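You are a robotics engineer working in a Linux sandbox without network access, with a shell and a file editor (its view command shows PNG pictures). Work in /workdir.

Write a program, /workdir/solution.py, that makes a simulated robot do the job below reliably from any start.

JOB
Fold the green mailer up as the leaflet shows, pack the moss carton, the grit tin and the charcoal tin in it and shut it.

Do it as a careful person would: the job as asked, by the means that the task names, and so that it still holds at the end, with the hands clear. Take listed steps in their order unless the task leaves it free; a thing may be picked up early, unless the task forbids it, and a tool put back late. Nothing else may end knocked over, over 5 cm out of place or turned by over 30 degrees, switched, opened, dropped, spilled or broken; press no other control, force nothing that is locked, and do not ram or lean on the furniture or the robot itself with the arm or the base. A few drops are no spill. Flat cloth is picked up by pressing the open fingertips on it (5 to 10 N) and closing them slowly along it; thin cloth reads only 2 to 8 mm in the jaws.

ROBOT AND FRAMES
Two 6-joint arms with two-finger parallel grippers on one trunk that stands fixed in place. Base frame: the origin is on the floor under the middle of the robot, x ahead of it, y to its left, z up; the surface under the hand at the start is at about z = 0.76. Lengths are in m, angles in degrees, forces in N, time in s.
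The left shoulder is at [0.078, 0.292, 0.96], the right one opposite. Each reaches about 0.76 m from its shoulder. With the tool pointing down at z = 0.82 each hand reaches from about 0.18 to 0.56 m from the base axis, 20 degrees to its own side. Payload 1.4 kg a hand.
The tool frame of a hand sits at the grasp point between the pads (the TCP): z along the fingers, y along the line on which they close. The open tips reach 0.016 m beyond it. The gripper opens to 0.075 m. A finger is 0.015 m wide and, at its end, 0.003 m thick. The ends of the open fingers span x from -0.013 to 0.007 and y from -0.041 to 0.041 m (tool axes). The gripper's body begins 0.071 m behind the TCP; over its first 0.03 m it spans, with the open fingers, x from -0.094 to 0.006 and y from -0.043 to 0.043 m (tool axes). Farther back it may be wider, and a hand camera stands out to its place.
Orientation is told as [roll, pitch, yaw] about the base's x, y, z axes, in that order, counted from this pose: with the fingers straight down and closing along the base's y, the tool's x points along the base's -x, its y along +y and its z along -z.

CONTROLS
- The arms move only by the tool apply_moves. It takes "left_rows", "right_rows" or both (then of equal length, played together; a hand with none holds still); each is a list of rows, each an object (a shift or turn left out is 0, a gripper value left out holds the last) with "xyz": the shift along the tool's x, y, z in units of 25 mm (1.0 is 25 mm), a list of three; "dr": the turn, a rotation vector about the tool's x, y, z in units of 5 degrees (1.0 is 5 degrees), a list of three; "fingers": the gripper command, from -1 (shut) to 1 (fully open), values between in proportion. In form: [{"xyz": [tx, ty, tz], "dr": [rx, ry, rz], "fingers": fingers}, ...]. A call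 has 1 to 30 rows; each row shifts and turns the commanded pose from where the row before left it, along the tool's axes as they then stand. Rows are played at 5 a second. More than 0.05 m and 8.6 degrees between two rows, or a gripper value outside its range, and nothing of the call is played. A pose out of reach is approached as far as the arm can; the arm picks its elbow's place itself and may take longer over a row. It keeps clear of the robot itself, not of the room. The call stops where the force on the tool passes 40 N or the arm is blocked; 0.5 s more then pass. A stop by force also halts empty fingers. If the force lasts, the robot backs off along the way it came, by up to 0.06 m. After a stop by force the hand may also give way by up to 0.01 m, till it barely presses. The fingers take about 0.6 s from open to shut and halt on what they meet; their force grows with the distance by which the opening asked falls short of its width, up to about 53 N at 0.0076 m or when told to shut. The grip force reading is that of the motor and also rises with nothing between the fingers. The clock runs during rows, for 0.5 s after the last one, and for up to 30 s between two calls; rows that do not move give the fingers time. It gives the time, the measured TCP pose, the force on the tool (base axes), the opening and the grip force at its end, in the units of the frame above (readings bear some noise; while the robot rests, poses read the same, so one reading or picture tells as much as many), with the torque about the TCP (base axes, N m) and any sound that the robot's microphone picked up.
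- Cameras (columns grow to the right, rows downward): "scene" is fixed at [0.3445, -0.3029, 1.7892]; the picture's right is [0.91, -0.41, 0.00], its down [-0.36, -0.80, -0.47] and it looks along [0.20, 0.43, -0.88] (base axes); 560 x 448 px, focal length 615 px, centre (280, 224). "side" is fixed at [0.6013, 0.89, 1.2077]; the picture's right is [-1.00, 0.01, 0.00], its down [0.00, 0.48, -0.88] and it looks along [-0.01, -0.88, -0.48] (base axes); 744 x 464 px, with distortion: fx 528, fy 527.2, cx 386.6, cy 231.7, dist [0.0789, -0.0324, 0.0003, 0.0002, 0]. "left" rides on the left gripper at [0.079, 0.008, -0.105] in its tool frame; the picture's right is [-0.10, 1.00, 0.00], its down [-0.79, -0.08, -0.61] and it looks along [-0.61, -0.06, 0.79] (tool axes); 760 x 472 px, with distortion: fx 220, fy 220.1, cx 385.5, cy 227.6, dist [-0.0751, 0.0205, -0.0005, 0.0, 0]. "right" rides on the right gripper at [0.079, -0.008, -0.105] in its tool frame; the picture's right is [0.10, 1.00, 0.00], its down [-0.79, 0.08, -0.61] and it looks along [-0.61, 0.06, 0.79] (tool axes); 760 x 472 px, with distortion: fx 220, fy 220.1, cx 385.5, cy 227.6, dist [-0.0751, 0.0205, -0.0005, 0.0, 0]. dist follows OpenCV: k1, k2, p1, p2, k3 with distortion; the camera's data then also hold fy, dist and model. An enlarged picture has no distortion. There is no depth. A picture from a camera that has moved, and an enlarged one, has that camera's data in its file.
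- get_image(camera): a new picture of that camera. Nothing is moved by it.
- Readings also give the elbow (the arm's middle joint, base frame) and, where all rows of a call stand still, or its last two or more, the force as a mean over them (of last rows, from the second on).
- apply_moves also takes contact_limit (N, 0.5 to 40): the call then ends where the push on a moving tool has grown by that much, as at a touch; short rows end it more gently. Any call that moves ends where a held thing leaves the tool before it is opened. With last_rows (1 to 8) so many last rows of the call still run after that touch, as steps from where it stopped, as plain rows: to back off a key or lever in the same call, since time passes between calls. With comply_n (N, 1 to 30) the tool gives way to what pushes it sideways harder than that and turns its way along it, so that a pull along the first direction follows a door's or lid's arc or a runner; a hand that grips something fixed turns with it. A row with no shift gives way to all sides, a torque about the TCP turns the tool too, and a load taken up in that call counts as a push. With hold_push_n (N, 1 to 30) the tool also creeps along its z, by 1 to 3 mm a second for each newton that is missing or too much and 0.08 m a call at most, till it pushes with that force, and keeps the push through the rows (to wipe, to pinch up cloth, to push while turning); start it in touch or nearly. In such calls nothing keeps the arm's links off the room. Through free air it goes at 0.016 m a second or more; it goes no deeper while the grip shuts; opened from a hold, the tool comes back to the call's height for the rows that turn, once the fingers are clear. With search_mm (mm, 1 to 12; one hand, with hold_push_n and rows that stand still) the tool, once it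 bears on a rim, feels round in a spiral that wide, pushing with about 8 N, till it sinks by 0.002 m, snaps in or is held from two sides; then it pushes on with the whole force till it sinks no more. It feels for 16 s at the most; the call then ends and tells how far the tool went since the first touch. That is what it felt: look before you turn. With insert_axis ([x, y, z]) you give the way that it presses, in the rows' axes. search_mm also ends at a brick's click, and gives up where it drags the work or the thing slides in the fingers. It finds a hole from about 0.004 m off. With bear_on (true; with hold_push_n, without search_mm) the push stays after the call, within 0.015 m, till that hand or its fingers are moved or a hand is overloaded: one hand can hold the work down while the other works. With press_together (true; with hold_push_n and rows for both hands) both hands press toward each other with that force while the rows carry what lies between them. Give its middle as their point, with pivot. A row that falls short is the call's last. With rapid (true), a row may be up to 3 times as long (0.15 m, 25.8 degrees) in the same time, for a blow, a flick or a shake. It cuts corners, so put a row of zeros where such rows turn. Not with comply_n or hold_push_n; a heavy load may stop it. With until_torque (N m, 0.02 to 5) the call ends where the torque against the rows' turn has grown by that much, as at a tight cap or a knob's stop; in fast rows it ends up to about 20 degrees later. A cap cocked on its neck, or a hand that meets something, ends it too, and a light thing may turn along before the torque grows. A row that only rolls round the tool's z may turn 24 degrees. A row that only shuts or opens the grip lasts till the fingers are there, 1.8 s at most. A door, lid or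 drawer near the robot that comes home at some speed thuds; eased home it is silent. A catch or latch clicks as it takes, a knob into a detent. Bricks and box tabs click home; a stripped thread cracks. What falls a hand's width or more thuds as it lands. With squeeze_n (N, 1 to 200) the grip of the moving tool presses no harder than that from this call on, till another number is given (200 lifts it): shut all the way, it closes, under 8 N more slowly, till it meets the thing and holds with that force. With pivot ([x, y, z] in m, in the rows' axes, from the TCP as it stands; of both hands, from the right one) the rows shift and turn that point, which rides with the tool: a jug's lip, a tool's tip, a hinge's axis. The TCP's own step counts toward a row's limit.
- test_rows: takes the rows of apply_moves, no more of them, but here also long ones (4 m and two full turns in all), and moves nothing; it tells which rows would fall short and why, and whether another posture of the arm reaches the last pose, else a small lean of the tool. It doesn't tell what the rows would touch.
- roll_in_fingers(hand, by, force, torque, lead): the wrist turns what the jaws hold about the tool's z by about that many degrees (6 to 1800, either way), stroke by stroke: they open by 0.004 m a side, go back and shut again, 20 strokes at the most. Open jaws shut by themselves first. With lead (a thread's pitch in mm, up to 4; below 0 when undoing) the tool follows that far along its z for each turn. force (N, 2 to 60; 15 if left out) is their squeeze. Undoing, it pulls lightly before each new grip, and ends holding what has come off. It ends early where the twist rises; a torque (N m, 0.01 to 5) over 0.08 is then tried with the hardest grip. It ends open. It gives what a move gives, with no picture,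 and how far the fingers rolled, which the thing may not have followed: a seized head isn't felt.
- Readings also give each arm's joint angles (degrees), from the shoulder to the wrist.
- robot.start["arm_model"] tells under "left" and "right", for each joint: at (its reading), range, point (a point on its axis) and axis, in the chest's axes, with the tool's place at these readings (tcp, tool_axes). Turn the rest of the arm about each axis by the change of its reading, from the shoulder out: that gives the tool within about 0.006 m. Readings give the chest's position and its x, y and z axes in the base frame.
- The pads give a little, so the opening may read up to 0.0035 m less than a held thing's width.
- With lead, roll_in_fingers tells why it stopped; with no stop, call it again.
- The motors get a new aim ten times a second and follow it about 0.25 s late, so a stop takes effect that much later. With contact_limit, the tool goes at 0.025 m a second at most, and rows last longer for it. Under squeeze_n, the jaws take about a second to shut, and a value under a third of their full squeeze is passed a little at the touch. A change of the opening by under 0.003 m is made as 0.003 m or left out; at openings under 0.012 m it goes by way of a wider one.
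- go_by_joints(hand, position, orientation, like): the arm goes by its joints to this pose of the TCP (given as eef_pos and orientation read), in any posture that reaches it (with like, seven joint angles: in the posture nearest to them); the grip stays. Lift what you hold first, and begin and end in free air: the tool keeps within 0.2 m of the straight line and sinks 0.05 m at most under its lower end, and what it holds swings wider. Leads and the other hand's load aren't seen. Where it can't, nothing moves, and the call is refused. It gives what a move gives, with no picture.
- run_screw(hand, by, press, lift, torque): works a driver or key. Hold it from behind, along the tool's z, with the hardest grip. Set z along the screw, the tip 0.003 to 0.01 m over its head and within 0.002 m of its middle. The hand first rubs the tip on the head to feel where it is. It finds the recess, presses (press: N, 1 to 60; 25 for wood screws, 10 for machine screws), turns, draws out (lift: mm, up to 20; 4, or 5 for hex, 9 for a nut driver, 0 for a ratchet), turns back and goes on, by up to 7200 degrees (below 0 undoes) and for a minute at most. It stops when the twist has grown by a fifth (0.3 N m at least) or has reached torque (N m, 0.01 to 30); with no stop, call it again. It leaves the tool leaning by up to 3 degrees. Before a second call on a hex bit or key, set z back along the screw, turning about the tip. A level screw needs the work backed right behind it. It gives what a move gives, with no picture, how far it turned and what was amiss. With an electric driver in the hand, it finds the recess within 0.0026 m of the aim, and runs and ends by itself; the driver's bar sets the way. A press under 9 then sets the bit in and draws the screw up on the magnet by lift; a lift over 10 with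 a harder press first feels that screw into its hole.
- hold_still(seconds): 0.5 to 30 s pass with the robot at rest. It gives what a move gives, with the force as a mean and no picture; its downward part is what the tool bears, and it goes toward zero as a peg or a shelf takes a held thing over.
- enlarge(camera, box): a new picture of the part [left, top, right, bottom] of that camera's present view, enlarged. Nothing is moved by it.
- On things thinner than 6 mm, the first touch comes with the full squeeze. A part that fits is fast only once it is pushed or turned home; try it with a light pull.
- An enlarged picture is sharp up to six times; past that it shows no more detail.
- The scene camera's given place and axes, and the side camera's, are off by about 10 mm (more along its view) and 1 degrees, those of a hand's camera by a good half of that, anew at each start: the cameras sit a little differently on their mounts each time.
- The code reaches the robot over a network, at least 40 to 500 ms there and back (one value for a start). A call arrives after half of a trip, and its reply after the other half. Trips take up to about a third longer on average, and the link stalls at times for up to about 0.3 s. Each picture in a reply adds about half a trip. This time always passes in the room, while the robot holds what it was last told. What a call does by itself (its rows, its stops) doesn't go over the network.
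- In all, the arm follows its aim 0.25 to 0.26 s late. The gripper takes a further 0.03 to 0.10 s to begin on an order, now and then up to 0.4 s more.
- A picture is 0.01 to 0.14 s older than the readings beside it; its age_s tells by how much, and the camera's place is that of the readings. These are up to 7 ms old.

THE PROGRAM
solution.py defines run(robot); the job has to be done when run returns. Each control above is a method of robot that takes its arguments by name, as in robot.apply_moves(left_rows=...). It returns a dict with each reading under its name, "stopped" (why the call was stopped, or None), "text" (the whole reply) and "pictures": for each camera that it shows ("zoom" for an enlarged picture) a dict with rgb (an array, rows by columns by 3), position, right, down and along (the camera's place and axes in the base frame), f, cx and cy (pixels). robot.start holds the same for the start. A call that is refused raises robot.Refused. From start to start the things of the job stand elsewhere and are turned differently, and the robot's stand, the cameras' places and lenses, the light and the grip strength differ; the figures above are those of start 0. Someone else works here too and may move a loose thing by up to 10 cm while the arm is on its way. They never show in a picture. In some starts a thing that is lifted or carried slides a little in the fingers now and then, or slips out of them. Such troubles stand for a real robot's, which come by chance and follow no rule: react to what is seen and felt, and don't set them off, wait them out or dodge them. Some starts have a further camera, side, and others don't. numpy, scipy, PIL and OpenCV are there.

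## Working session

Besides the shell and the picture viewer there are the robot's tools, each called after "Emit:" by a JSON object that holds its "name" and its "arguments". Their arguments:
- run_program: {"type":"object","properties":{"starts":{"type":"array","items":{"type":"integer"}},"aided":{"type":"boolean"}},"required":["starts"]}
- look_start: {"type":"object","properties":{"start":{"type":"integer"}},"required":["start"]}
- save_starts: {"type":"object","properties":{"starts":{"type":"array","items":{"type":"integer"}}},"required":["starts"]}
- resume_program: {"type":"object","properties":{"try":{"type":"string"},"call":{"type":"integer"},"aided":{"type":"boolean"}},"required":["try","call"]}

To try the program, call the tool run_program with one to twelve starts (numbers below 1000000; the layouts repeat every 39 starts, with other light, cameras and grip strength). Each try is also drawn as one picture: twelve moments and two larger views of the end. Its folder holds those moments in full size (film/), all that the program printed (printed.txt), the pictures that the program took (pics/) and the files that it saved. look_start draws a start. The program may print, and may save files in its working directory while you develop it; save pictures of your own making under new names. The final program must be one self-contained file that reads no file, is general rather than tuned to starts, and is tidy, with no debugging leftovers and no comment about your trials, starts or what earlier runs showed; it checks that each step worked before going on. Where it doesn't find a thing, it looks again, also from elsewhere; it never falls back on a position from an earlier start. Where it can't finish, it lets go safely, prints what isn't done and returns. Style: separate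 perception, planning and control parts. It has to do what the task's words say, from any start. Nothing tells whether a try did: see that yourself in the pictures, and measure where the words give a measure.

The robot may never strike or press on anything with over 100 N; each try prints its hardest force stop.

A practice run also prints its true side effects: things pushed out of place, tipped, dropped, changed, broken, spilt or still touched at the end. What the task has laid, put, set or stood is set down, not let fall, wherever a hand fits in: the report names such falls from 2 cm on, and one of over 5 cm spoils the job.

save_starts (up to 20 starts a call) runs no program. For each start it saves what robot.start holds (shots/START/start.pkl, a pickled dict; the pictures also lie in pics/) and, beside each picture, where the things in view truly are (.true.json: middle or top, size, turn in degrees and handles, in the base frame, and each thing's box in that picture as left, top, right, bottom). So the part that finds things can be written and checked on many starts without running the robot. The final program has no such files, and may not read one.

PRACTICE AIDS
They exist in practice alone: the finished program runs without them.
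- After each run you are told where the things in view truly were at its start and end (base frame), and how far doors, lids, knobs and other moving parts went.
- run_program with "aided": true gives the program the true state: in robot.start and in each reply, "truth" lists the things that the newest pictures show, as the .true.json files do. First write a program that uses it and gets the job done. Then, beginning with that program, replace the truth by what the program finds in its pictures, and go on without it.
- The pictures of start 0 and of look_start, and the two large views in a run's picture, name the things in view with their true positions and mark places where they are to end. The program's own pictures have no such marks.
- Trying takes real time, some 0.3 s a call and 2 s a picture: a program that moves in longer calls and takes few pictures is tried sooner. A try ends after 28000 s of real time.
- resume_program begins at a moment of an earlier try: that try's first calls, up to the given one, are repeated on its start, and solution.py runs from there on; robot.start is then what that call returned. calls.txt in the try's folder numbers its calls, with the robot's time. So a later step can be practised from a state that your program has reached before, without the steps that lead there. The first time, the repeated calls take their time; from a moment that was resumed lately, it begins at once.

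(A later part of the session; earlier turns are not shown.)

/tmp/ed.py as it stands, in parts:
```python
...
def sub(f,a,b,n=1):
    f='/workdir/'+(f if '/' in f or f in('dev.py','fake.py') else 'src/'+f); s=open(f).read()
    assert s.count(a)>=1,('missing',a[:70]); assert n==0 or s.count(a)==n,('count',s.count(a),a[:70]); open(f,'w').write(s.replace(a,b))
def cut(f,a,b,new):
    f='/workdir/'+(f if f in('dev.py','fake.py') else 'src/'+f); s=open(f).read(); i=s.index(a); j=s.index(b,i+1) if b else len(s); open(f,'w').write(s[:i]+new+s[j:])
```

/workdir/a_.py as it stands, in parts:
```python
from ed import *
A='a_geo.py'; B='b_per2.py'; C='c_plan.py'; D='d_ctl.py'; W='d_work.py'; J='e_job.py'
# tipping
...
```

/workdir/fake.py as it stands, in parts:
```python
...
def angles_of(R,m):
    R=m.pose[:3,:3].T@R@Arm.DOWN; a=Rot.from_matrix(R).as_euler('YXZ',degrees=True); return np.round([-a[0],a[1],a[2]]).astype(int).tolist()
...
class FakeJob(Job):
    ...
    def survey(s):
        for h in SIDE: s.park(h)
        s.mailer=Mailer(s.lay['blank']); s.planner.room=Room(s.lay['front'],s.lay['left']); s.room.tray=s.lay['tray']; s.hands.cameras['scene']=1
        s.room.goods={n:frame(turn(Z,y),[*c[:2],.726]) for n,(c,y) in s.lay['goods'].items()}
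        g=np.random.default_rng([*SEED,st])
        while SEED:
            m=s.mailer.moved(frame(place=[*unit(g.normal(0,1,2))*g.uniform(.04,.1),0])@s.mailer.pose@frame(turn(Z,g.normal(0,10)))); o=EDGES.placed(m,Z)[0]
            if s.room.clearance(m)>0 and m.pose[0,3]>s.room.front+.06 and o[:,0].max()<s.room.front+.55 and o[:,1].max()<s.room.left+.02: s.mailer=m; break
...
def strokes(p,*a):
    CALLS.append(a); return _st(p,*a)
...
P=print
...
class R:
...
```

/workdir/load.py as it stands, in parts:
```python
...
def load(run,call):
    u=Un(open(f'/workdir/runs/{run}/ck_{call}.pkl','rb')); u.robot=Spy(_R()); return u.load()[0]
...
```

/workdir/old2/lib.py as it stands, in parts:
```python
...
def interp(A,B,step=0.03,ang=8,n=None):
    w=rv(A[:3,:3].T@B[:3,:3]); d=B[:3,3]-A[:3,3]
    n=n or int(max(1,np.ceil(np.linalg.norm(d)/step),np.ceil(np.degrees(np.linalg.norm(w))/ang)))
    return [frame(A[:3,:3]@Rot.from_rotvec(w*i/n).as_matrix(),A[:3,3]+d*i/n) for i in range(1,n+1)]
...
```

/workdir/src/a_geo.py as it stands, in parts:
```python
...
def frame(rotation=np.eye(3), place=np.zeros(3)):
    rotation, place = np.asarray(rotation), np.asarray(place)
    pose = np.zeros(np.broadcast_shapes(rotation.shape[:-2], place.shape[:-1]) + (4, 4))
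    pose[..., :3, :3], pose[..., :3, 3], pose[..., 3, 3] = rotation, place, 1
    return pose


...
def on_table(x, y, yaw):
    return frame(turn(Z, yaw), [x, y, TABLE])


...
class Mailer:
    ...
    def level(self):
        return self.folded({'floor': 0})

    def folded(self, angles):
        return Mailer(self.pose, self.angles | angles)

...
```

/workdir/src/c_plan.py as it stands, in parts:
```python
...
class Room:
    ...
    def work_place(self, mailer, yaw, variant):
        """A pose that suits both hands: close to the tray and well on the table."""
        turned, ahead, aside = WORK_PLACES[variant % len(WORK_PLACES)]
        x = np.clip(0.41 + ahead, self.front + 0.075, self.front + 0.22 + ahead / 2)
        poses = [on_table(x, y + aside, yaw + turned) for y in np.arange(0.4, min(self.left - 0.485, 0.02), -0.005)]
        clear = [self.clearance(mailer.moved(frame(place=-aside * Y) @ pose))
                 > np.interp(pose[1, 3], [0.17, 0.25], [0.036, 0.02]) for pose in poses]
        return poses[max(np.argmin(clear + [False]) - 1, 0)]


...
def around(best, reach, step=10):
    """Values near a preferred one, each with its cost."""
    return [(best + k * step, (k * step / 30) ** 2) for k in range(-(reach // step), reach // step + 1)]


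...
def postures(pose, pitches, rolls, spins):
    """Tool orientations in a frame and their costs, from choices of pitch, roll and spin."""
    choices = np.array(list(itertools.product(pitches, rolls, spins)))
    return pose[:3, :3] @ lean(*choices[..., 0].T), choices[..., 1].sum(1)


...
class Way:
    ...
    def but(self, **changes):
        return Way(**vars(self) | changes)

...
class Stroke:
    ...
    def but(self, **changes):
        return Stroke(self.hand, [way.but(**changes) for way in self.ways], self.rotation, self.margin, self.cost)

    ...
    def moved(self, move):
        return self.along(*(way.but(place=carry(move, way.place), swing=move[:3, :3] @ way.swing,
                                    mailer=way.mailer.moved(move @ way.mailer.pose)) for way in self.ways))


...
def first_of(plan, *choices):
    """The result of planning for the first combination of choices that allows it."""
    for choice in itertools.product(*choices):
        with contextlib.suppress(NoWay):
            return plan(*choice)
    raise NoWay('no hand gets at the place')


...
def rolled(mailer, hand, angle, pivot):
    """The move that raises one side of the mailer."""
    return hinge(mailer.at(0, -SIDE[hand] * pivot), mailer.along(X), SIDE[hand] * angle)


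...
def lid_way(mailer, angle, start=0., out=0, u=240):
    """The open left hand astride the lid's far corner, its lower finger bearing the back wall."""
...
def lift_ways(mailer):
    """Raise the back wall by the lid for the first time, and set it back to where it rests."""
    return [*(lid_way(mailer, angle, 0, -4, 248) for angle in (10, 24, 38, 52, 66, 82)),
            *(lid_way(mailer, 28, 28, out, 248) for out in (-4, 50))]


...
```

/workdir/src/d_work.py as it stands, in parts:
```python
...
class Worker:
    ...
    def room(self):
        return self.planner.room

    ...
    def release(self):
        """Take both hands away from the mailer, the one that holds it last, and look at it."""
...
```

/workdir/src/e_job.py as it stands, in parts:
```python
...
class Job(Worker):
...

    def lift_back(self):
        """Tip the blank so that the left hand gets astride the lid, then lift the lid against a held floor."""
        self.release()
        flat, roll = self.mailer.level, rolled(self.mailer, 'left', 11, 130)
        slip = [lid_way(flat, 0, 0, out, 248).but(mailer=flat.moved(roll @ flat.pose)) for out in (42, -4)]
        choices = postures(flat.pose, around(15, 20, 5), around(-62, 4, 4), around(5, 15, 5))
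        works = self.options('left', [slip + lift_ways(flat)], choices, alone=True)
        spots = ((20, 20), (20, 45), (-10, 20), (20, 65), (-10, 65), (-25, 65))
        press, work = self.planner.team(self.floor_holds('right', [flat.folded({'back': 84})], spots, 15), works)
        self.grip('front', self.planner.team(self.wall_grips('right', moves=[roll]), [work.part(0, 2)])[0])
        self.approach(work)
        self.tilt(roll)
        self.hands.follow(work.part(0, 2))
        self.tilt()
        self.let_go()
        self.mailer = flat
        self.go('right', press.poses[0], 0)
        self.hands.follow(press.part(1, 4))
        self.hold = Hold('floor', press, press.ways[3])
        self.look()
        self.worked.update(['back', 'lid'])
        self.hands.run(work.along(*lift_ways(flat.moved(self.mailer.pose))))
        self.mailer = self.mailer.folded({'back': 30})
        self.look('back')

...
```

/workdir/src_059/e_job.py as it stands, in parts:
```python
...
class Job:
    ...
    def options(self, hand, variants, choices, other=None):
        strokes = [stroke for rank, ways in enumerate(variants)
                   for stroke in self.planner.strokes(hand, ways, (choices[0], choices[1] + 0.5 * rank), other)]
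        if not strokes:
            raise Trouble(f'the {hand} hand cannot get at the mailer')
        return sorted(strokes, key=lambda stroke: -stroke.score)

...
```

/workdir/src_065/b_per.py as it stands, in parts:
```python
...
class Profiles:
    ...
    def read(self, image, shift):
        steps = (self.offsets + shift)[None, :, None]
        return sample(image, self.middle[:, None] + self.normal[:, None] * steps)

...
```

```bash
cd /workdir; export OMP_NUM_THREADS=1; cat fake.py; cat dev.py; git -C /workdir log --oneline 2>/dev/null | head -3; diff <(cat src_065/e_job.py) src/e_job.py | head -40
```

```text
# offline kinematic stand-in: python3 fake.py STARTS [-v] [-e] [-mSEED]
import sys,pickle,time,traceback,glob
exec(''.join(open(f).read() for f in sorted(glob.glob('src/*.py'))))
from scipy.spatial.transform import Rotation as Rot
np.set_printoptions(suppress=True,linewidth=200,precision=1)
L=pickle.load(open('layouts.pkl','rb')); V='-v' in sys.argv; SEED=[int(a[2:]) for a in sys.argv if a.startswith('-m')]
def angles_of(R,m):
    R=m.pose[:3,:3].T@R@Arm.DOWN; a=Rot.from_matrix(R).as_euler('YXZ',degrees=True); return np.round([-a[0],a[1],a[2]]).astype(int).tolist()
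class FakeHands(Hands):
    t=0; thing=.0025
    def put(s,h,T,op):
        e=Rot.from_matrix(T[:3,:3]@Arm.DOWN).as_euler('xyz',degrees=True); s.reading=dict(s.reading); s.reading.update({h+'_orientation':e,h+'_eef_pos':T[:3,3],h+'_opening':max(op,s.thing)})
    def view(s,*a): return None
    def anchor(s,*a): pass
    def grip(s,h,o,rest=4,**k):
        t=s.thing; s.thing=.066 if k.get('squeeze_n')==12 else t; Hands.grip(s,h,o,rest,**k); s.thing=t
    def play(s,steps,rest=2,**o):
        s.t+=.2*(max(map(len,steps.values()))+rest)+.8
        for h,a in steps.items():
            for q,op in a:
                T=s.arms[h].forward(q); d=difference(s.aim[h],T); assert norm(d[:3])<.05 and norm(d[3:])<8.6,d
                s.aim[h]=T; s.opening[h]=op
            s.put(h,T,op)
    def follow(s,*st,**k):
        t=s.thing
        if any(x.ways[-1].mailer is not None and x.ways[-1].mailer.angles[x.hand+' inner']==90 and x.hand+' inner' in x.ways[-1].touch for x in st): s.thing=.0087
        Hands.follow(s,*st,**k)
        if any(x.ways[-1].point is PALM for x in st): s.clicks+=2
        for x in st: a=s.arms[x.hand]; q=a.joints_at(x.poses[-1]); s.put(x.hand,a.forward(q-a.SAG*sum(a.torques(q,-x.ways[-1].push))),x.ways[-1].opening)
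        s.thing=t
def locate_good(v,n,p,*a): j.hands.thing=GOODS[n][1]; return p,1
class FakeJob(Job):
    def look(s,*a,**k):
        if not s.hands.laden: s.hands.thing=.0025
    def find_goods(s): pass
    def survey(s):
        for h in SIDE: s.park(h)
        s.mailer=Mailer(s.lay['blank']); s.planner.room=Room(s.lay['front'],s.lay['left']); s.room.tray=s.lay['tray']; s.hands.cameras['scene']=1
        s.room.goods={n:frame(turn(Z,y),[*c[:2],.726]) for n,(c,y) in s.lay['goods'].items()}
        g=np.random.default_rng([*SEED,st])
        while SEED:
            m=s.mailer.moved(frame(place=[*unit(g.normal(0,1,2))*g.uniform(.04,.1),0])@s.mailer.pose@frame(turn(Z,g.normal(0,10)))); o=EDGES.placed(m,Z)[0]
            if s.room.clearance(m)>0 and m.pose[0,3]>s.room.front+.06 and o[:,0].max()<s.room.front+.55 and o[:,1].max()<s.room.left+.02: s.mailer=m; break
    def go(s,hand,pose,*a,**k):
        Job.go(s,hand,pose,*a,**k)
    def approach(s,st):
        if V: print('    ',st.hand[0],np.round(carry(inverse(s.mailer.pose),st.ways[1].place)*1000),angles_of(st.rotation,s.mailer),'m %.1f'%(st.margin*1000))
        s.worst=min(s.worst,st.margin); Job.approach(s,st)
        if '-f' in sys.argv: s.note+=' %s%.0f'%(st.hand[0],max(norm(w.push) for w in st.ways))
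    def pick_up(s,n,st): s.worst=min(s.worst,st.margin); return Job.pick_up(s,n,st)
    def put_down(s,n,st,k): s.worst=min(s.worst,st.margin); s.note+='' if k else '*'; return Job.put_down(s,n,st,k)
    def attempt(s,step):
        if any(a.startswith('-u') and step.goal.startswith(a[2:]) for a in sys.argv): raise Trouble('')
        s.worst=.099; t=time.time(); s.note=''; act=step.action
        def action():
            try: act()
            except Trouble as e:
                s.note+='!'+traceback.extract_tb(sys.exc_info()[2])[-2].name+':'+traceback.extract_tb(sys.exc_info()[2])[-1].name
                if '-e' in sys.argv:
                    for a in CALLS[-2:]: P('  !',step.goal,a[0],explain(s.planner,*a))
                raise
        if V: P(step.goal)
        r=Job.attempt(s,step._replace(action=action)); t=time.time()-t
        if s.note or s.worst<-.003 or t>6: out.append('%s%s%s%s'%(''.join(w[0] for w in step.goal.split() if w!='the')[:4],s.note,'' if s.worst>-.003 else '%.0f'%(s.worst*1000),'/%.0fs'%t if t>6 else ''))
        return r
def explain(p,hand,ways,choices,other=None):
    arm=p.arms[hand]; R=choices[0]; T={}
    for i,w in enumerate(ways):
        P=w.poses(R); q=arm.joints_at(P); T[i,'reach']=np.minimum(arm.leeway(arm.motor_aim(P,w.push,w.point)),arm.leeway(q))/1000-.005
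        q=np.nan_to_num(q); c,r=arm.balls(q,w.opening); need=r+p.keep
        for n,b in zip(['table','beam','bench','rtab','leaf','tray'],[p.room.table]+p.room.around+p.room.on_tray):
            T[i,n]=(b.gaps(c)-need)[:,FINGERS if 'table' in w.touch and n in('table','tray') else 0:].min(1)
        for n,f in w.mailer.frames.items():
            l=(c-f[:3,3])@f[:3,:3]; g=np.hypot(np.maximum(PANELS[n].outside(l),0),l[...,2])-CARD/2-need
            if n not in w.touch: T[i,n+'/f']=g[:,:FINGERS].min(1)
            T[i,n]=g[:,FINGERS:].min(1)
        if other is not None: T[i,'arm']=sphere_gaps(c,r,*other)-p.APART
    K=list(T); M=np.array([T[k] for k in K]); b=M.min(0).argmax()
    return 'best %s: '%angles_of(R[b],ways[0].mailer)+' '.join('%d:%s=%.0f'%(*K[i],M[i,b]*1000) for i in np.argsort(M[:,b])[:5])
_st=Planner.strokes; CALLS=[]
def strokes(p,*a):
    CALLS.append(a); return _st(p,*a)
Planner.strokes=strokes
P=print
if not V: print=lambda *a,**k:None
class R:
    def hold_still(s,seconds): j.hands.t+=seconds; return j.hands.reading
for st in map(int,sys.argv[1].split(',')):
    r=R(); r.start=pickle.load(open(f'shots/{st}/start.pkl','rb')); j=FakeJob(r); j.hands.__class__=FakeHands; j.lay=L[st]; out=[]
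    try: j.work(); j.release()
    except Trouble as e: out.append('FAILED %s'%e)
    P(st,np.round(j.mailer.pose[:2,3]*1000),'%.0fs'%j.hands.t,' '.join(out),flush=True)


# ---- dev hooks ----
import pickle,io,base64,zlib,traceback,time
np.set_printoptions(suppress=True,linewidth=220,precision=1)
_log=open('log.txt','a')
def log(*a): _log.write(' '.join(map(str,a))+'\n'); _log.flush()
SHORT={'front wall':'front','back wall':'back','lid':'lid','tuck flap':'tuck'}
for _h in SIDE:
    for _a,_b in (('front ear',)*2,('back ear',)*2,('outer wall','outer'),('wall top','top'),('inner wall','inner'),('lid wing','wing')): SHORT[f'{_h} {_a}']=f'{_h} {_b}'
def ab(n): return ''.join(w[0] for w in n.split()) if ' ' in n else n[:2].upper()
def show(A): return ' '.join(('%s=%.1f' if n in('lid','back') and A.get('lid',0)>70 or n[-3:] in('ter','top','ner') and A.get(n.split()[0]+' inner',0)>85 else '%s=%.0f')%(ab(n),a) for n,a in A.items() if abs(a)>=1.5)
class Spy:
    def __init__(s,r,n=0): s.r=r; s.n=n; s.start=r.start; s.Refused=r.Refused; s.truth={}; s.t=0; s.pic=None; s.note(r.start)
    def note(s,x):
        for t in x.get('truth',[]): s.truth[t['name']]=t
        s.t=x.get('time_s',s.t)
        if x.get('pictures'): s.pic=list(x['pictures'].values())[0]
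    def __getattr__(s,name):
        def f(**k):
            x=getattr(s.r,name)(**k); s.n+=1; s.note(x)
            if name in('apply_moves','hold_still'):
                for k2 in x:
                    if k2 not in('text','pictures','truth','stopped','time_s') and not k2.startswith(('left','right','chest','stopped')): log('   KEY',s.n,k2,x[k2])
                for l in x['text'].split('\n'):
                    if not l.startswith(('left_','right_','time_s','chest','left joints','right joints')): log('   TXT',s.n,l[:200])
            return x
        return f
class Pk(pickle.Pickler):
    def persistent_id(s,o):
        if isinstance(o,Spy): return '@robot'
        if isinstance(o,type) and globals().get(o.__name__) is o: return o.__name__
class Un(pickle.Unpickler):
    def persistent_load(s,p): return s.robot if p=='@robot' else globals()[p]
FAILS=[]; DONE=[]
_send=Hands.send
def send(s,**k):
    r=_send(s,**k)
    if r: log('   STOP',s.robot.n,r[:150],*[(h[0],np.round(s.reading[h+'_wrist_force']).tolist(),s.push[h].round().tolist()) for h in SIDE])
    return r
Hands.send=send
_anchor=Hands.anchor
def anchor(s,h,p):
    d=difference(s.aim[h],s.read_pose(h)); _anchor(s,h,p); log('   anchor',s.robot.n,h[0],d[:3]*1000,d[3:],s.reading['stopped'] or '')
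Hands.anchor=anchor
_follow=Hands.follow
def follow(s,*st,**k):
    try: _follow(s,*st,**k)
    finally:
        for x in st:
            w=x.ways[-1]; B=inverse((w.mailer or JOB.mailer).pose); fn=[f.name for f in traceback.extract_stack()][-3:-1]
            tr=''
            if PEEK and (fn[-1] in PEEK or fn[-1]=='run' and fn[-2] in PEEK):
                s.robot.truth={}; JOB.close_up(JOB.mailer.at(20,0,50),80); m,miss,t=JOB.true_mailer()
                tr='| box %s %.0f %s'%((B@m.pose)[:2,3]*1000,yaw_of(B@m.pose),show({n:a for n,a in m.angles.items() if ab(n) not in miss and not any(n in side_parts(h) for h in JOB.latched)}))
            log('   %d %s %s'%(s.robot.n,fn[-1],x.hand[0]),np.round(carry(B,w.place)*1000).astype(int),'err',rotate(B,s.tip(x.hand,w.point)-carry(x.poses[-1],w.point))*1000,'P',rotate(B,s.force(x.hand,w.point)),'op %.1f'%(1000*s.width(x.hand)),tr)
Hands.follow=follow
_sight=sight_mailer
def sight_mailer(views,expected,spreads,ranges):
    r=_sight(views,expected,spreads,ranges); m,miss,t=JOB.true_mailer()
    pickle.dump(dict(call=JOB.hands.robot.n,views=[(v.tag,v.pose,v.blockers) for v in views],truth=(m.pose,m.angles),expected=(expected.pose,expected.angles),got=(r.mailer.pose,r.mailer.angles),spreads=spreads,ranges=ranges,missing=miss),open('looks.pkl','ab'))
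    return r
_view=Hands.view
def view(s,c,box=None):
    v=_view(s,c,box); v.tag=(s.robot.n,c if box is None else 'zoom'); return v
Hands.view=view
_locate=locate_good
def locate_good(views,name,pose,room,mailer):
    p,q=_locate(views,name,pose,room,mailer); t=JOB.hands.robot.truth.get(name); I=inverse(mailer.pose)
    log('    good',name[:4],len(views),'q%.2f'%q,np.round(carry(I,p[:3,3])[:2]*1000),'%.0f'%wrap(yaw_of(I@p),180),*(['err',(p[:2,3]-carry(JOB.gauge,t['centre'])[:2])*1000,'%.0f'%wrap(yaw_of(p)-t['yaw'],180),'z%.0f'%(1000*(t['foot_top_z'][0]-TABLE)),t['tilt']] if t else []))
    return p,q
class DevJob(Job):
    gauge=np.eye(4)
    def true_mailer(s):
        R=s.hands.robot; t=R.truth.get('green mailer')
        pose=s.gauge@on_table(*t['centre'][:2],t['yaw']+90) if t else s.mailer.pose
        A={SHORT[n[13:]]:t['now'] for n,t in R.truth.items() if n[13:] in SHORT and 'now' in t}
        return Mailer(pose,s.mailer.angles|A),[ab(n) for n in s.mailer.angles if n not in A],t
    def survey(s):
        R=s.hands.robot; Job.survey(s); t=R.truth.get('green mailer')
        if t: s.gauge=s.mailer.pose@inverse(on_table(*t['centre'][:2],t['yaw']+90)); log('  gauge',difference(on_table(*t['centre'][:2],t['yaw']+90),s.mailer.pose)*[1e3,1e3,1e3,1,1,1],'table %.3f %.3f'%(s.room.front,s.room.left))
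    def look(s,*a):
        R=s.hands.robot; R.truth={}; e=s.mailer
        try: s.last=0; s.last=Job.look(s,*a)
        finally:
            m,miss,t=s.true_mailer(); d=difference(m.pose,s.mailer.pose); A=s.mailer.angles
            E=' '.join('%s=%.0f%s'%(ab(n),A[n],'?' if ab(n) in miss else '(%.0f)'%m.angles[n] if abs(m.angles[n]-A[n])>3 else '') for n in A if (abs(A[n])>3 or abs(m.angles[n])>3) and not(any(n in side_parts(h) for h in s.latched) and abs(m.angles[n]-A[n])<4))
            log('%d %.0fs LOOK ag%.2f'%(R.n,R.t,s.last),np.round(s.mailer.pose[:2,3]*1000).astype(int),'%.0f'%yaw_of(s.mailer.pose),'e%.1f/%.1f'%(norm(d[:2])*1000,d[5]) if t else 'e?','mv%.0f'%(s.mailer.distance(e.pose)*1000),'TILT%s'%t['tilt'] if t and t['tilt'] else '',E)
    def recover(s): log('  RECOVER',s.hands.robot.n); Job.recover(s)
    def attempt(s,step):
        R=s.hands.robot; s.hands.reading={k:v for k,v in s.hands.reading.items() if k not in('pictures','truth')}
        if R.t>LIMIT or step.goal.startswith(LAST) or len(FAILS)>3 or DONE.count(step.goal)>3: raise Over
        DONE.append(step.goal)
        if CKPT:
            V=s.views; s.views=[]; k=vars(s.scene).copy()
            for n in('excess','greenness','light'): setattr(s.scene,n,None)
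            s.scene.rgb=np.zeros(s.scene.rgb.shape,bool)
            with open(f'ck_{R.n}.pkl','wb') as f: Pk(f).dump((s,R.n))
            vars(s.scene).update(k); s.views=V
        log('==',step.goal,R.n,'%.0fs'%R.t,'real %.0f'%(time.time()-T0)); act=step.action
        def action():
            try: act()
            except Trouble as e: FAILS.append(e); log('FAILED',R.n,repr(e)[:160],[f.name for f in traceback.extract_tb(e.__traceback__)][1:]); raise
        return Job.attempt(s,step._replace(action=action))
_Job=Job
def run(robot):
    global JOB,T0,print
    spy=Spy(robot); T0=time.time(); print=lambda *a:None
    if CHECK:
        u=Un(io.BytesIO(zlib.decompress(base64.b64decode(CHECK)))); u.robot=spy; JOB,spy.n=u.load(); JOB.hands.reading=robot.start
    else: JOB=DevJob(spy)
    try: JOB.work(); JOB.release(); log('DONE',spy.n,'%.0fs'%spy.t,'real %.0f'%(time.time()-T0))
    except Over: log('OVER',spy.n,'%.0fs'%spy.t,'real %.0f'%(time.time()-T0))
    except Exception as e: log('GAVE UP',repr(e) if isinstance(e,Trouble) else traceback.format_exc()[-900:])
43c43,44
<             *(fold(f'bend the {hand} wing', f'{hand} wing', 79, 68, do(self.curl_wing, hand)) for hand in ('right', 'left')),
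---
>             *(fold(f'bend the {hand} wing', f'{hand} wing', 84, 76, do(self.curl_wing, hand))
>               for hand in ('right', 'left', 'right')),
151a153,154
>         if self.mailer.angles['back'] < 15:
>             station = self.room.work_place(self.mailer, np.interp(station[1, 3], [0.1, 0.21], [12, 21]), self.variant)
162,164d164
<     def lid_postures(self):
<         return postures(self.mailer.pose, around(15, 30), around(-54, 12, 4), around(0, 30))
< 
169,170c169,171
<         slip = [lid_way(flat, 0, out=out).but(mailer=flat.moved(roll @ flat.pose)) for out in (42, -4)]
<         works = self.options('left', [slip + lift_ways(flat)], self.lid_postures(), alone=True)
---
>         slip = [lid_way(flat, 0, 0, out, 248).but(mailer=flat.moved(roll @ flat.pose)) for out in (42, -4)]
>         choices = postures(flat.pose, around(15, 20, 5), around(-62, 4, 4), around(5, 15, 5))
>         works = self.options('left', [slip + lift_ways(flat)], choices, alone=True)
206c207,208
<         work = first_of(lambda peak: self.options('left', [swing_ways(self.mailer, peak)], self.lid_postures()), (134, 128, 122))[0]
---
>         choices = postures(self.mailer.pose, around(15, 30), around(-54, 12, 4), around(0, 30))
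>         work = first_of(lambda peak: self.options('left', [swing_ways(self.mailer, peak)], choices), (134, 128, 122))[0]
219c221
<             self.grip('upright', self.wall_grips(hand, (90,), moves, (45, 30), 32)[0], 1)
---
>             self.grip('upright', self.wall_grips(hand, (89,), moves, (45, 30), 32)[0], 1)
250c252
<             self.turn_front(84)
---
>             self.turn_wall('front', -5)
266c268
<             self.turn_front(90)
---
>             self.turn_wall('front', 5)
271c273
<         """Stand the back wall upright by its left ear, so that the right inner wall passes the ears."""
---
>         """Stand the back wall up by its left ear, so that the right inner wall passes the ears."""
```

```bash
cd /workdir; export OMP_NUM_THREADS=1; (python3 fake.py 5 -e -v -u"raise the back" > f1.txt 2>&1 & python3 fake.py 6,11 -e -v -u"raise the back" > f2.txt 2>&1; wait); cat f1.txt f2.txt | cut -c1-200; python3 -c "
import pickle
L=pickle.load(open('layouts.pkl','rb'))
for k in L if isinstance(L,dict) else range(len(L)): print(k,'%.3f %.3f'%(L[k]['front'],L[k]['left']),end=' | ')"
```

```text
find the mailer and the goods
raise the front wall
     l [0. 0. 8.] [0, 0, -26] m 20.7
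     l [-51.  28.   8.] [2, 0, -90] m 18.0
     l [12. 45.  8.] [-13, -38, -31] m 13.8
     r [-129.  -50.    2.] [25, 20, 90] m 0.0
set the mailer where both hands reach it
     r [-67. -30.  36.] [0, 25, 90] m 10.5
lift the lid
  ! lift the lid right best [0, 20, 90]: 6:right front ear/f=9 5:right front ear/f=9 2:right front ear/f=9 4:right front ear/f=9 3:right front ear/f=9
  ! lift the lid left best [49, -66, 6]: 0:bench=-16 1:left wing=-5 0:table=-4 1:table=-4 0:left wing/f=-2
While trying to lift the lid: no hand gets at the place.
set the mailer where both hands reach it
     r [-63. -30.  37.] [0, 25, 90] m 14.4
lift the lid
  ! lift the lid right best [0, 15, 90]: 0:reach=11 1:reach=12 2:reach=12 3:reach=12 6:reach=12
  ! lift the lid left best [49, -66, 11]: 1:left wing=-5 0:reach=-4 0:left wing/f=2 0:table=2 1:table=2
While trying to lift the lid: no hand gets at the place.
set the mailer where both hands reach it
     r [-63. -30.  37.] [0, 25, 90] m 12.5
lift the lid
  ! lift the lid right best [0, 15, 90]: 6:reach=10 0:reach=11 5:reach=12 2:reach=12 1:reach=12
  ! lift the lid left best [49, -66, 6]: 0:bench=-17 1:left wing=-5 1:table=-4 0:table=-4 0:left wing/f=-2
While trying to lift the lid: no hand gets at the place.
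set the mailer where both hands reach it
     r [-63. -30.  37.] [0, 35, 90] m 11.7
lift the lid
  ! lift the lid right best [0, 25, 90]: 4:right front ear/f=6 6:right front ear/f=6 5:right front ear/f=6 3:right front ear/f=6 2:right front ear/f=6
  ! lift the lid left best [49, -66, 6]: 0:bench=-68 9:bench=-47 1:bench=-17 2:bench=-12 1:left wing=-5
While trying to lift the lid: no hand gets at the place.
set the mailer where both hands reach it
     r [-63. -30.  37.] [0, 35, 90] m 11.1
lift the lid
  ! lift the lid right best [0, 25, 90]: 6:right front ear/f=6 3:right front ear/f=6 5:right front ear/f=6 4:right front ear/f=6 2:right front ear/f=6
  ! lift the lid left best [49, -66, 6]: 0:bench=-7 1:left wing=-5 1:table=-4 0:table=-4 0:left wing/f=-2
While trying to lift the lid: no hand gets at the place.
set the mailer where both hands reach it
     r [-63. -30.  37.] [0, 25, 90] m 15.4
lift the lid
  ! lift the lid right best [0, 15, 90]: 6:reach=12 3:right front ear/f=13 4:right front ear/f=13 6:right front ear/f=13 5:right front ear/f=13
  ! lift the lid left best [49, -66, 6]: 0:bench=-16 1:left wing=-5 0:table=-4 1:table=-4 0:left wing/f=-2
While trying to lift the lid: no hand gets at the place.
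5 [410. 230.] 213s ll!options:ranked ll!options:ranked ll!options:ranked ll!options:ranked ll!options:ranked ll!options:ranked FAILED could not set the mailer where both hands reach it
find the mailer and the goods
raise the front wall
     l [ 0. -0.  8.] [0, 0, -27] m 20.7
     l [-51.  28.   8.] [3, 0, -90] m 20.9
     l [24. 20.  8.] [-26, -16, -31] m 11.6
     r [-129.  -50.    2.] [25, 20, 90] m 0.0
set the mailer where both hands reach it
     r [-67. -30.  36.] [0, 25, 90] m 12.1
lift the lid
  ! lift the lid right best [0, 20, 90]: 2:right front ear/f=9 6:right front ear/f=9 5:right front ear/f=9 4:right front ear/f=9 3:right front ear/f=9
  ! lift the lid left best [49, -66, 6]: 0:bench=-26 9:bench=-9 1:left wing=-5 1:table=-4 0:table=-4
While trying to lift the lid: no hand gets at the place.
set the mailer where both hands reach it
     r [-63. -30.  37.] [0, 25, 90] m 17.8
lift the lid
  ! lift the lid right best [0, 15, 90]: 6:right front ear/f=13 4:right front ear/f=13 5:right front ear/f=13 2:right front ear/f=13 3:right front ear/f=13
  ! lift the lid left best [49, -66, 6]: 1:left wing=-5 1:table=-4 0:table=-4 0:bench=-4 0:left wing/f=-2
While trying to lift the lid: no hand gets at the place.
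set the mailer where both hands reach it
     r [-63. -30.  37.] [0, 25, 90] m 16.7
lift the lid
     r [-63. -30.  37.] [0, 25, 90] m 22.9
     l [248.  46.   9.] [30, -58, -10] m -1.0
6 [402. 175.] 184s ll!options:ranked ll!options:ranked FAILED 
find the mailer and the goods
raise the front wall
     l [0. 0. 8.] [0, 0, 12] m 20.7
     l [-51.  28.   8.] [3, 0, -90] m 10.0
     r [ 12. -45.   8.] [8, 13, 11] m 3.5
     l [-129.   50.    2.] [22, -10, 90] m 0.0
set the mailer where both hands reach it
     r [-67. -30.  36.] [0, 25, 90] m 20.5
lift the lid
  ! lift the lid right best [0, 10, 90]: 6:reach=14 0:reach=14 2:reach=15 5:reach=15 1:reach=16
  ! lift the lid left best [49, -66, 6]: 0:bench=-22 1:left wing=-5 0:table=-4 1:table=-4 9:bench=-4
While trying to lift the lid: no hand gets at the place.
set the mailer where both hands reach it
     r [-63. -30.  37.] [0, 25, 90] m 19.6
lift the lid
     r [-63. -30.  37.] [0, 25, 90] m 20.5
     l [248.  46.   9.] [35, -58, 0] m -4.4
11 [410. 200.] 167s rfw/7s ll!options:ranked ll-4 FAILED 
0 0.356 0.658 | 1 0.180 0.442 | 2 0.276 0.486 | 3 0.248 0.538 | 4 0.264 0.426 | 5 0.212 0.582 | 6 0.172 0.562 | 7 0.256 0.462 | 8 0.276 0.438 | 9 0.324 0.490 | 10 0.268 0.470 | 11 0.212 0.546 | 12 0.276 0.566 | 13 0.200 0.638 | 14 0.236 0.426 | 15 0.176 0.650 | 16 0.280 0.586 | 17 0.256 0.582 | 18 0.240 0.454 | 19 0.228 0.466 | 20 0.212 0.462 | 21 0.172 0.546 | 22 0.224 0.434 | 23 0.256 0.598 | 24 0.260 0.570 | 
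```

```bash
cd /workdir; export OMP_NUM_THREADS=1; cat > x1.py <<'E'
import sys
src=open('fake.py').read().split("for st in map(int")[0]; exec(src)
for st in map(int,sys.argv[1].split(',')):
    r=R(); r.start=pickle.load(open(f'shots/{st}/start.pkl','rb')); j=FakeJob(r); j.hands.__class__=FakeHands; j.lay=L[st]; j.survey()
    j.mailer=j.mailer.folded({'front':70})
    P('layout',st,j.room.front,j.room.left)
    for yaw in (0,6,12,18,24):
        row=[]
        for dx in (-0.03,0,0.03):
            s=j.room.work_place(j.mailer,yaw,0); s=frame(place=dx*X)@s
            flat=j.mailer.moved(s); roll=rolled(flat,'left',11,130)
            res=[]
            for out0 in (42,34):
              slip=[lid_way(flat,0,0,out,248).but(mailer=flat.moved(roll@flat.pose)) for out in (out0,-4)]
              for rr in (around(-62,4,4),around(-54,0,4)):
                ch=postures(flat.pose,around(15,20,5),rr,around(5,15,5))
                w=j.planner.strokes('left',slip+lift_ways(flat),ch,None)
                res.append('%s%.0f'%(angles_of(w[0].rotation,flat),w[0].margin*1000) if w else '-')
            row.append('y%.0f '%(s[1,3]*1000)+' '.join(res[:2]+res[2:3]).replace(', ',','))
        P('  yaw',yaw,' | '.join(row))
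E
python3 x1.py 5,6,11 2>&1 | cut -c1-220
```

```text
layout 5 0.21200000000000013 0.5820000000000011
  yaw 0 y230 - [35,-54,-10]-7 - | y230 - - - | y230 - - -
  yaw 6 y230 [35,-58,0]-4 [30,-54,-10]-3 [30,-58,-10]-2 | y230 - [35,-54,-10]-7 - | y230 - - -
  yaw 12 y225 [25,-58,-10]3 [25,-54,10]0 [25,-58,-10]3 | y225 [30,-58,-10]-2 [30,-54,-10]-3 [30,-58,-10]-1 | y225 - [35,-54,-10]-7 -
  yaw 18 y230 - [35,-54,-5]-7 - | y230 - [30,-54,-10]-3 - | y230 - [30,-54,-10]-3 [30,-58,-10]-3
  yaw 24 y230 - - - | y230 - - - | y230 - - -
layout 6 0.1720000000000001 0.562000000000001
  yaw 0 y230 - [35,-54,-5]-7 - | y230 - - - | y230 - - -
  yaw 6 y230 [30,-58,-5]-1 [25,-54,-10]0 [30,-58,-5]-1 | y230 - [35,-54,-5]-7 [35,-58,-5]-5 | y230 - - -
  yaw 12 y225 - [30,-54,-10]-3 - | y225 - [25,-54,-10]-2 - | y225 - [30,-54,-10]-3 [35,-58,0]-4
  yaw 18 y220 - - - | y220 - - - | y220 - - -
  yaw 24 y215 - - - | y215 - - - | y215 - - -
layout 11 0.21200000000000013 0.546000000000001
  yaw 0 y200 - [30,-54,-10]-3 [35,-58,-5]-5 | y200 - - - | y200 - - -
  yaw 6 y200 [30,-58,-5]-1 [25,-54,-10]0 [30,-58,-5]-1 | y200 - [35,-54,-5]-7 [35,-58,-5]-5 | y200 - - -
  yaw 12 y200 [30,-58,-10]-1 [20,-54,-10]5 [25,-58,-10]3 | y200 [30,-58,-5]-1 [25,-54,-10]0 [30,-58,-5]-1 | y200 - [35,-54,-5]-7 [35,-58,-5]-5
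  yaw 18 y200 - [35,-54,-10]-7 - | y200 - [35,-54,-5]-7 - | y200 - [30,-54,-10]-3 -
  yaw 24 y200 - - - | y200 - - - | y200 - - -
```

```bash
cd /workdir; export OMP_NUM_THREADS=1; cat > e1.py <<'E'
from ed import *
sub('c_plan.py',"""        x = np.clip(0.41 + ahead, self.front + 0.075, self.front + 0.22 + ahead / 2)
        poses = [on_table(x, y + aside, yaw + turned) for y in np.arange(0.4, min(self.left - 0.485, 0.02), -0.005)]
""","""        ys = np.arange(0.4, min(self.left - 0.485, 0.02), -0.005)
        xs = np.clip(np.interp(ys, [0.12, 0.2], [0.41, 0.38]) + ahead, self.front + 0.075, self.front + 0.22 + ahead / 2)
        poses = [on_table(x, y + aside, yaw + turned) for x, y in zip(xs, ys)]
""")
sub('e_job.py',"""            station = self.room.work_place(self.mailer, np.interp(station[1, 3], [0.1, 0.21], [12, 21]), self.variant)
""","""            station = max((self.room.work_place(self.mailer, yaw, self.variant) for yaw in (12, 17, 7)), key=self.lift_room)
""")
cut('e_job.py',"    def lift_back(self):","        spots = ((20, 20), (20, 45)",'''    def lift_options(self, flat, slant):
        """Strokes that slip a finger under the lid's corner; the flatter it lies, the less it drags the blank."""
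        tipped = flat.moved(rolled(flat, 'left', 11, 130) @ flat.pose)
        slip = [lid_way(flat, 0, 0, out, 248).but(mailer=tipped) for out in (42, -4)]
        choices = postures(flat.pose, around(15, 20, 5), around(-slant, 4, 4), around(5, 15, 5))
        return self.options('left', [slip + lift_ways(flat)], choices, alone=True)

    def lift_room(self, station):
        """How well the lid can be lifted with the mailer at a station."""
        with contextlib.suppress(NoWay):
            return round(self.lift_options(self.mailer.level.moved(station), 62)[0].score / 0.004)
        return -np.inf

    def lift_back(self):
        """Tip the blank so that the left hand gets astride the lid, then lift the lid against a held floor."""
        self.release()
        flat, roll = self.mailer.level, rolled(self.mailer, 'left', 11, 130)
        works = first_of(self.lift_options, [flat], (62, 58, 54))
''')
E
python3 e1.py; sed -n '/def lift_options/,/def side_holds/p' src/e_job.py | head -40; (timeout 560 python3 fake.py 5,6,11,13 > f1.txt 2>&1 & timeout 560 python3 fake.py 0,15,16,17,23 > f2.txt 2>&1; wait); cat f1.txt f2.txt | cut -c1-200
```

```text
    def lift_options(self, flat, slant):
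        """Strokes that slip a finger under the lid's corner; the flatter it lies, the less it drags the blank."""
        tipped = flat.moved(rolled(flat, 'left', 11, 130) @ flat.pose)
        slip = [lid_way(flat, 0, 0, out, 248).but(mailer=tipped) for out in (42, -4)]
        choices = postures(flat.pose, around(15, 20, 5), around(-slant, 4, 4), around(5, 15, 5))
        return self.options('left', [slip + lift_ways(flat)], choices, alone=True)

    def lift_room(self, station):
        """How well the lid can be lifted with the mailer at a station."""
        with contextlib.suppress(NoWay):
            return round(self.lift_options(self.mailer.level.moved(station), 62)[0].score / 0.004)
        return -np.inf

    def lift_back(self):
        """Tip the blank so that the left hand gets astride the lid, then lift the lid against a held floor."""
        self.release()
        flat, roll = self.mailer.level, rolled(self.mailer, 'left', 11, 130)
        works = first_of(self.lift_options, [flat], (62, 58, 54))
        spots = ((20, 20), (20, 45), (-10, 20), (20, 65), (-10, 65), (-25, 65))
        press, work = self.planner.team(self.floor_holds('right', [flat.folded({'back': 84})], spots, 15), works)
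        self.grip('front', self.planner.team(self.wall_grips('right', moves=[roll]), [work.part(0, 2)])[0])
        self.approach(work)
        self.tilt(roll)
        self.hands.follow(work.part(0, 2))
        self.tilt()
        self.let_go()
        self.mailer = flat
        self.go('right', press.poses[0], 0)
        self.hands.follow(press.part(1, 4))
        self.hold = Hold('floor', press, press.ways[3])
        self.look()
        self.worked.update(['back', 'lid'])
        self.hands.run(work.along(*lift_ways(flat.moved(self.mailer.pose))))
        self.mailer = self.mailer.folded({'back': 30})
        self.look('back')

    def side_holds(self):
5 [410. 115.] 689s lriw-5 lliw-5 pct-5
6 [392. 110.] 681s tlbe-6 lriw-5 rlsw-5 lliw-5 pct-5
11 [410.  70.] 681s rfw/8s lriw-5 lliw-5 pgt-5 pct-5
13 [410. 105.] 685s rfw/10s tlbe-5 lriw-5 lliw-5 pct-5
0 [431. 105.] 690s lriw-5 lliw-5 pct-7/21s
15 [396. 110.] 712s lriw-5 lliw-5 pct* pct-5
16 [410.  75.] 681s tlbe-5 lriw-5 lliw-5 pct-5
17 [410.  85.] 668s lriw-5 lliw-5 pct-5
23 [408. 125.] 683s lriw-5 lliw-5 pct-5
```

```bash
cd /workdir; export OMP_NUM_THREADS=1; ./mk end 1200; cd /tmp/devtest; rm -f *; timeout 500 python3 /tmp/devtest.py x; grep -v "KEY\|TXT" log.txt | tail -5 | cut -c1-200
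```

```text
  RECOVER 75
   76 ease l [-140   42  -24] err [-0.1 -0.  -0. ] P [ 0. -0. -0.] op 2.5 
81 99s LOOK ag0.90 [420 115] -18 e50.0/0.0 mv0  
85 102s LOOK ag0.90 [420 115] -18 e50.0/0.0 mv0  
OVER 85 102s real 5
```

Emit:
{"name": "run_program", "arguments": {"starts": [39,40,43,44,45,46,50,51,54,58,59,60], "aided": true}}

```text
start 39: the program ran to its end; ended at 606 s after 360 calls; force stops 2, the hardest at 40 N; side effects: none; picture: runs/066_start39/film.png
truly, at the start (base frame, m): green mailer middle [0.494, 0.217, 0.721], turned -90.0 degrees; moss carton middle [0.596, -0.098, 0.736], turned 83.0 degrees; green mailer inside top [0.498, 0.217, 0.723], turned -90.0 degrees; grit tin middle [0.514, -0.091, 0.735], turned 91.0 degrees; charcoal tin middle [0.678, -0.104, 0.736], turned 90.0 degrees; green mailer front wall middle [0.405, 0.217, 0.721], turned to 0.0 degrees (shut 90.0, open 0.0); green mailer right front ear middle [0.406, 0.102, 0.721], turned to -0.0 degrees (shut 90.0, open 0.0); plant guide card middle [0.374, -0.631, 0.829], turned -158.0 degrees; green mailer right outer wall middle [0.494, 0.091, 0.721], turned to -0.0 degrees (shut 90.0, open 0.0); green mailer left front ear middle [0.406, 0.332, 0.721], turned to -0.0 degrees (shut 90.0, open 0.0); green mailer right wall top middle [0.494, 0.055, 0.721], turned to 0.0 degrees (shut 90.0, open 0.0); clip jar lid middle [0.324, -0.715, 0.879], turned to 220.0 degrees (shut 0.0, open 220.0); green mailer right inner wall middle [0.494, 0.02, 0.721], turned to 0.0 degrees (shut 90.0, open 0.0); green mailer left outer wall middle [0.494, 0.343, 0.721], turned to -0.0 degrees (shut 90.0, open 0.0); plastic beaker middle [0.229, -0.694, 0.801], turned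 180.0 degrees; green mailer back wall middle [0.583, 0.217, 0.721], turned to -0.0 degrees (shut 90.0, open 0.0)
truly, at the end (base frame, m): green mailer middle [0.449, 0.12, 0.721], turned -88.0 degrees; moss carton middle [0.596, -0.098, 0.736], turned 83.0 degrees; green mailer inside top [0.453, 0.12, 0.723], turned -88.0 degrees; grit tin middle [0.514, -0.091, 0.735], turned 91.0 degrees; charcoal tin middle [0.678, -0.104, 0.736], turned 90.0 degrees; green mailer left lid wing middle [0.53, 0.229, 0.838], turned to -0.7 degrees (shut 90.0, open 0.0); green mailer left front ear middle [0.411, 0.208, 0.755], turned to 91.6 degrees (shut 90.0, open 0.0); green mailer left inner wall middle [0.442, 0.317, 0.723], turned to 1.0 degrees (shut 90.0, open 0.0); green mailer left wall top middle [0.443, 0.282, 0.722], turned to 0.9 degrees (shut 90.0, open 0.0); plant guide card middle [0.374, -0.631, 0.829], turned -158.0 degrees; green mailer left outer wall middle [0.445, 0.246, 0.722], turned to 0.2 degrees (shut 90.0, open 0.0); green mailer left back ear middle [0.485, 0.213, 0.757], turned to 86.5 degrees (shut 90.0, open 0.0); green mailer tuck flap middle [0.553, 0.123, 0.919], turned to 1.1 degrees (shut 90.0, open 0.0); green mailer front wall middle [0.389, 0.118, 0.754], turned to 84.8 degrees (shut 90.0, open 0.0); green mailer lid middle [0.533, 0.123, 0.838], turned to -1.3 degrees (shut 90.0, open 0.0); clip jar lid middle [0.324, -0.715, 0.879], turned to 220.0 degrees (shut 0.0, open 220.0)
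truly, parts that move: green mailer front wall turns from 90 (shut) to 0 (open) degrees: 0 at the start, 0 to 141.8 on the way, 84.8 at the end; green mailer right front ear turns from 90 (shut) to 0 (open) degrees: -0 at the start, -11.3 to 158.7 on the way, 92.3 at the end; green mailer right outer wall turns from 90 (shut) to 0 (open) degrees: -0 at the start, -0.1 to 90.5 on the way, 57.8 at the end; green mailer left front ear turns from 90 (shut) to 0 (open) degrees: -0 at the start, -11.3 to 158.4 on the way, 91.6 at the end; green mailer right wall top turns from 90 (shut) to 0 (open) degrees: 0 at the start, 0 to 96.1 on the way, 61.8 at the end; clip jar lid turns from 0 (shut) to 220 (open) degrees: 220 at the start, 220 to 220 on the way, 220 at the end; green mailer right inner wall turns from 90 (shut) to 0 (open) degrees: 0 at the start, 0 to 79.8 on the way, 48.2 at the end; green mailer left outer wall turns from 90 (shut) to 0 (open) degrees: -0 at the start, -0 to 8.5 on the way, 0.2 at the end

start 40: the program ran to its end; ended at 925 s after 551 calls; force stops 0; side effects: none; picture: runs/066_start40/film.png
truly, at the start (base frame, m): green mailer middle [0.292, 0.037, 0.721], turned -120.0 degrees; moss carton middle [0.368, -0.283, 0.736], turned 94.0 degrees; green mailer inside top [0.296, 0.035, 0.723], turned -120.0 degrees; grit tin middle [0.287, -0.293, 0.735], turned 102.0 degrees; charcoal tin middle [0.45, -0.274, 0.736], turned 101.0 degrees; green mailer right outer wall middle [0.229, -0.072, 0.721], turned to -0.0 degrees (shut 90.0, open 0.0); green mailer front wall middle [0.216, 0.081, 0.721], turned to 0.0 degrees (shut 90.0, open 0.0); green mailer back wall middle [0.37, -0.008, 0.721], turned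 to -0.0 degrees (shut 90.0, open 0.0); green mailer right front ear middle [0.159, -0.019, 0.721], turned to -0.0 degrees (shut 90.0, open 0.0); green mailer right back ear middle [0.311, -0.106, 0.721], turned to 0.0 degrees (shut 90.0, open 0.0); green mailer right wall top middle [0.212, -0.103, 0.721], turned to -0.0 degrees (shut 90.0, open 0.0); green mailer right inner wall middle [0.194, -0.134, 0.721], turned to 0.0 degrees (shut 90.0, open 0.0); goods tray middle [0.368, -0.283, 0.725], turned 97.0 degrees; green mailer left outer wall middle [0.355, 0.146, 0.721], turned to -0.0 degrees (shut 90.0, open 0.0); green mailer left front ear middle [0.274, 0.18, 0.721], turned to -0.0 degrees (shut 90.0, open 0.0); green mailer left back ear middle [0.426, 0.093, 0.721], turned to 0.0 degrees (shut 90.0, open 0.0)
truly, at the end (base frame, m): green mailer middle [0.393, -0.048, 0.721], turned -93.0 degrees; moss carton middle [0.394, -0.101, 0.733], turned 2.0 degrees; green mailer inside top [0.397, -0.048, 0.723], turned -93.0 degrees; grit tin middle [0.395, -0.051, 0.732], turned -6.0 degrees; charcoal tin middle [0.405, 0.006, 0.733], turned 140.0 degrees; goods tray middle [0.369, -0.284, 0.725], turned 97.0 degrees; green mailer right wall top middle [0.388, -0.138, 0.787], turned to 88.2 degrees (shut 90.0, open 0.0); green mailer right front ear middle [0.356, -0.136, 0.753], turned to 89.5 degrees (shut 90.0, open 0.0); green mailer right outer wall middle [0.388, -0.141, 0.754], turned to 89.6 degrees (shut 90.0, open 0.0); green mailer right lid wing middle [0.39, -0.129, 0.76], turned to 90.7 degrees (shut 90.0, open 0.0); green mailer right inner wall middle [0.388, -0.134, 0.755], turned to 91.2 degrees (shut 90.0, open 0.0); green mailer right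 back ear middle [0.419, -0.139, 0.752], turned to 89.5 degrees (shut 90.0, open 0.0); green mailer lid middle [0.393, -0.048, 0.784], turned to 91.3 degrees (shut 90.0, open 0.0); green mailer front wall middle [0.336, -0.045, 0.754], turned to 89.3 degrees (shut 90.0, open 0.0); green mailer tuck flap middle [0.339, -0.045, 0.753], turned to 88.3 degrees (shut 90.0, open 0.0); green mailer left wall top middle [0.397, 0.042, 0.787], turned to 88.0 degrees (shut 90.0, open 0.0)
truly, parts that move: green mailer right outer wall turns from 90 (shut) to 0 (open) degrees: -0 at the start, -0.1 to 90.4 on the way, 89.6 at the end; green mailer front wall turns from 90 (shut) to 0 (open) degrees: 0 at the start, 0 to 141.1 on the way, 89.3 at the end; green mailer back wall turns from 90 (shut) to 0 (open) degrees: -0 at the start, -0.2 to 91.2 on the way, 91.1 at the end; green mailer right front ear turns from 90 (shut) to 0 (open) degrees: -0 at the start, -9.7 to 158.8 on the way, 89.5 at the end; green mailer right back ear turns from 90 (shut) to 0 (open) degrees: 0 at the start, 0 to 157.9 on the way, 89.5 at the end; green mailer right wall top turns from 90 (shut) to 0 (open) degrees: -0 at the start, -0.1 to 93.1 on the way, 88.2 at the end; green mailer right inner wall turns from 90 (shut) to 0 (open) degrees: 0 at the start, 0 to 109.2 on the way, 91.2 at the end; green mailer left outer wall turns from 90 (shut) to 0 (open) degrees: -0 at the start, -0 to 90 on the way, 89.6 at the end

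start 43: the program ran to its end; ended at 879 s after 512 calls; force stops 0; side effects: none; picture: runs/066_start43/film.png
truly, at the start (base frame, m): green mailer middle [0.412, 0.052, 0.721], turned -61.0 degrees; moss carton middle [0.441, -0.302, 0.736], turned 109.0 degrees; green mailer inside top [0.415, 0.054, 0.723], turned -61.0 degrees; grit tin middle [0.365, -0.333, 0.735], turned 117.0 degrees; charcoal tin middle [0.517, -0.271, 0.736], turned 116.0 degrees; green mailer left front ear middle [0.279, 0.11, 0.721], turned to -0.0 degrees (shut 90.0, open 0.0); green mailer front wall middle [0.334, 0.009, 0.721], turned to 0.0 degrees (shut 90.0, open 0.0); green mailer left outer wall middle [0.351, 0.162, 0.721], turned to -0.0 degrees (shut 90.0, open 0.0); green mailer left wall top middle [0.333, 0.193, 0.721], turned to 0.0 degrees (shut 90.0, open 0.0); green mailer left inner wall middle [0.316, 0.224, 0.721], turned to 0.0 degrees (shut 90.0, open 0.0); green mailer right front ear middle [0.391, -0.091, 0.721], turned to -0.0 degrees (shut 90.0, open 0.0); goods tray middle [0.441, -0.302, 0.725], turned 112.0 degrees; green mailer left back ear middle [0.432, 0.195, 0.721], turned to 0.0 degrees (shut 90.0, open 0.0); green mailer back wall middle [0.49, 0.095, 0.721], turned to -0.0 degrees (shut 90.0, open 0.0); green mailer right outer wall middle [0.473, -0.058, 0.721], turned to -0.0 degrees (shut 90.0, open 0.0); green mailer right wall top middle [0.49, -0.09, 0.721], turned to 0.0 degrees (shut 90.0, open 0.0)
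truly, at the end (base frame, m): green mailer middle [0.404, -0.046, 0.721], turned -95.0 degrees; moss carton middle [0.41, -0.097, 0.733], turned 179.0 degrees; green mailer inside top [0.408, -0.046, 0.723], turned -95.0 degrees; grit tin middle [0.411, -0.048, 0.732], turned 172.0 degrees; charcoal tin middle [0.42, 0.009, 0.733], turned 156.0 degrees; green mailer right wall top middle [0.397, -0.135, 0.787], turned to 88.1 degrees (shut 90.0, open 0.0); goods tray middle [0.441, -0.302, 0.725], turned 112.0 degrees; green mailer right front ear middle [0.365, -0.133, 0.753], turned to 89.5 degrees (shut 90.0, open 0.0); green mailer right outer wall middle [0.396, -0.139, 0.754], turned to 89.6 degrees (shut 90.0, open 0.0); green mailer right inner wall middle [0.397, -0.132, 0.755], turned to 91.3 degrees (shut 90.0, open 0.0); green mailer right lid wing middle [0.399, -0.126, 0.76], turned to 94.2 degrees (shut 90.0, open 0.0); green mailer right back ear middle [0.427, -0.138, 0.752], turned to 89.5 degrees (shut 90.0, open 0.0); green mailer lid middle [0.405, -0.046, 0.784], turned to 91.3 degrees (shut 90.0, open 0.0); green mailer front wall middle [0.348, -0.041, 0.754], turned to 89.3 degrees (shut 90.0, open 0.0); green mailer tuck flap middle [0.351, -0.041, 0.753], turned to 88.3 degrees (shut 90.0, open 0.0); green mailer left wall top middle [0.412, 0.044, 0.787], turned to 89.0 degrees (shut 90.0, open 0.0)
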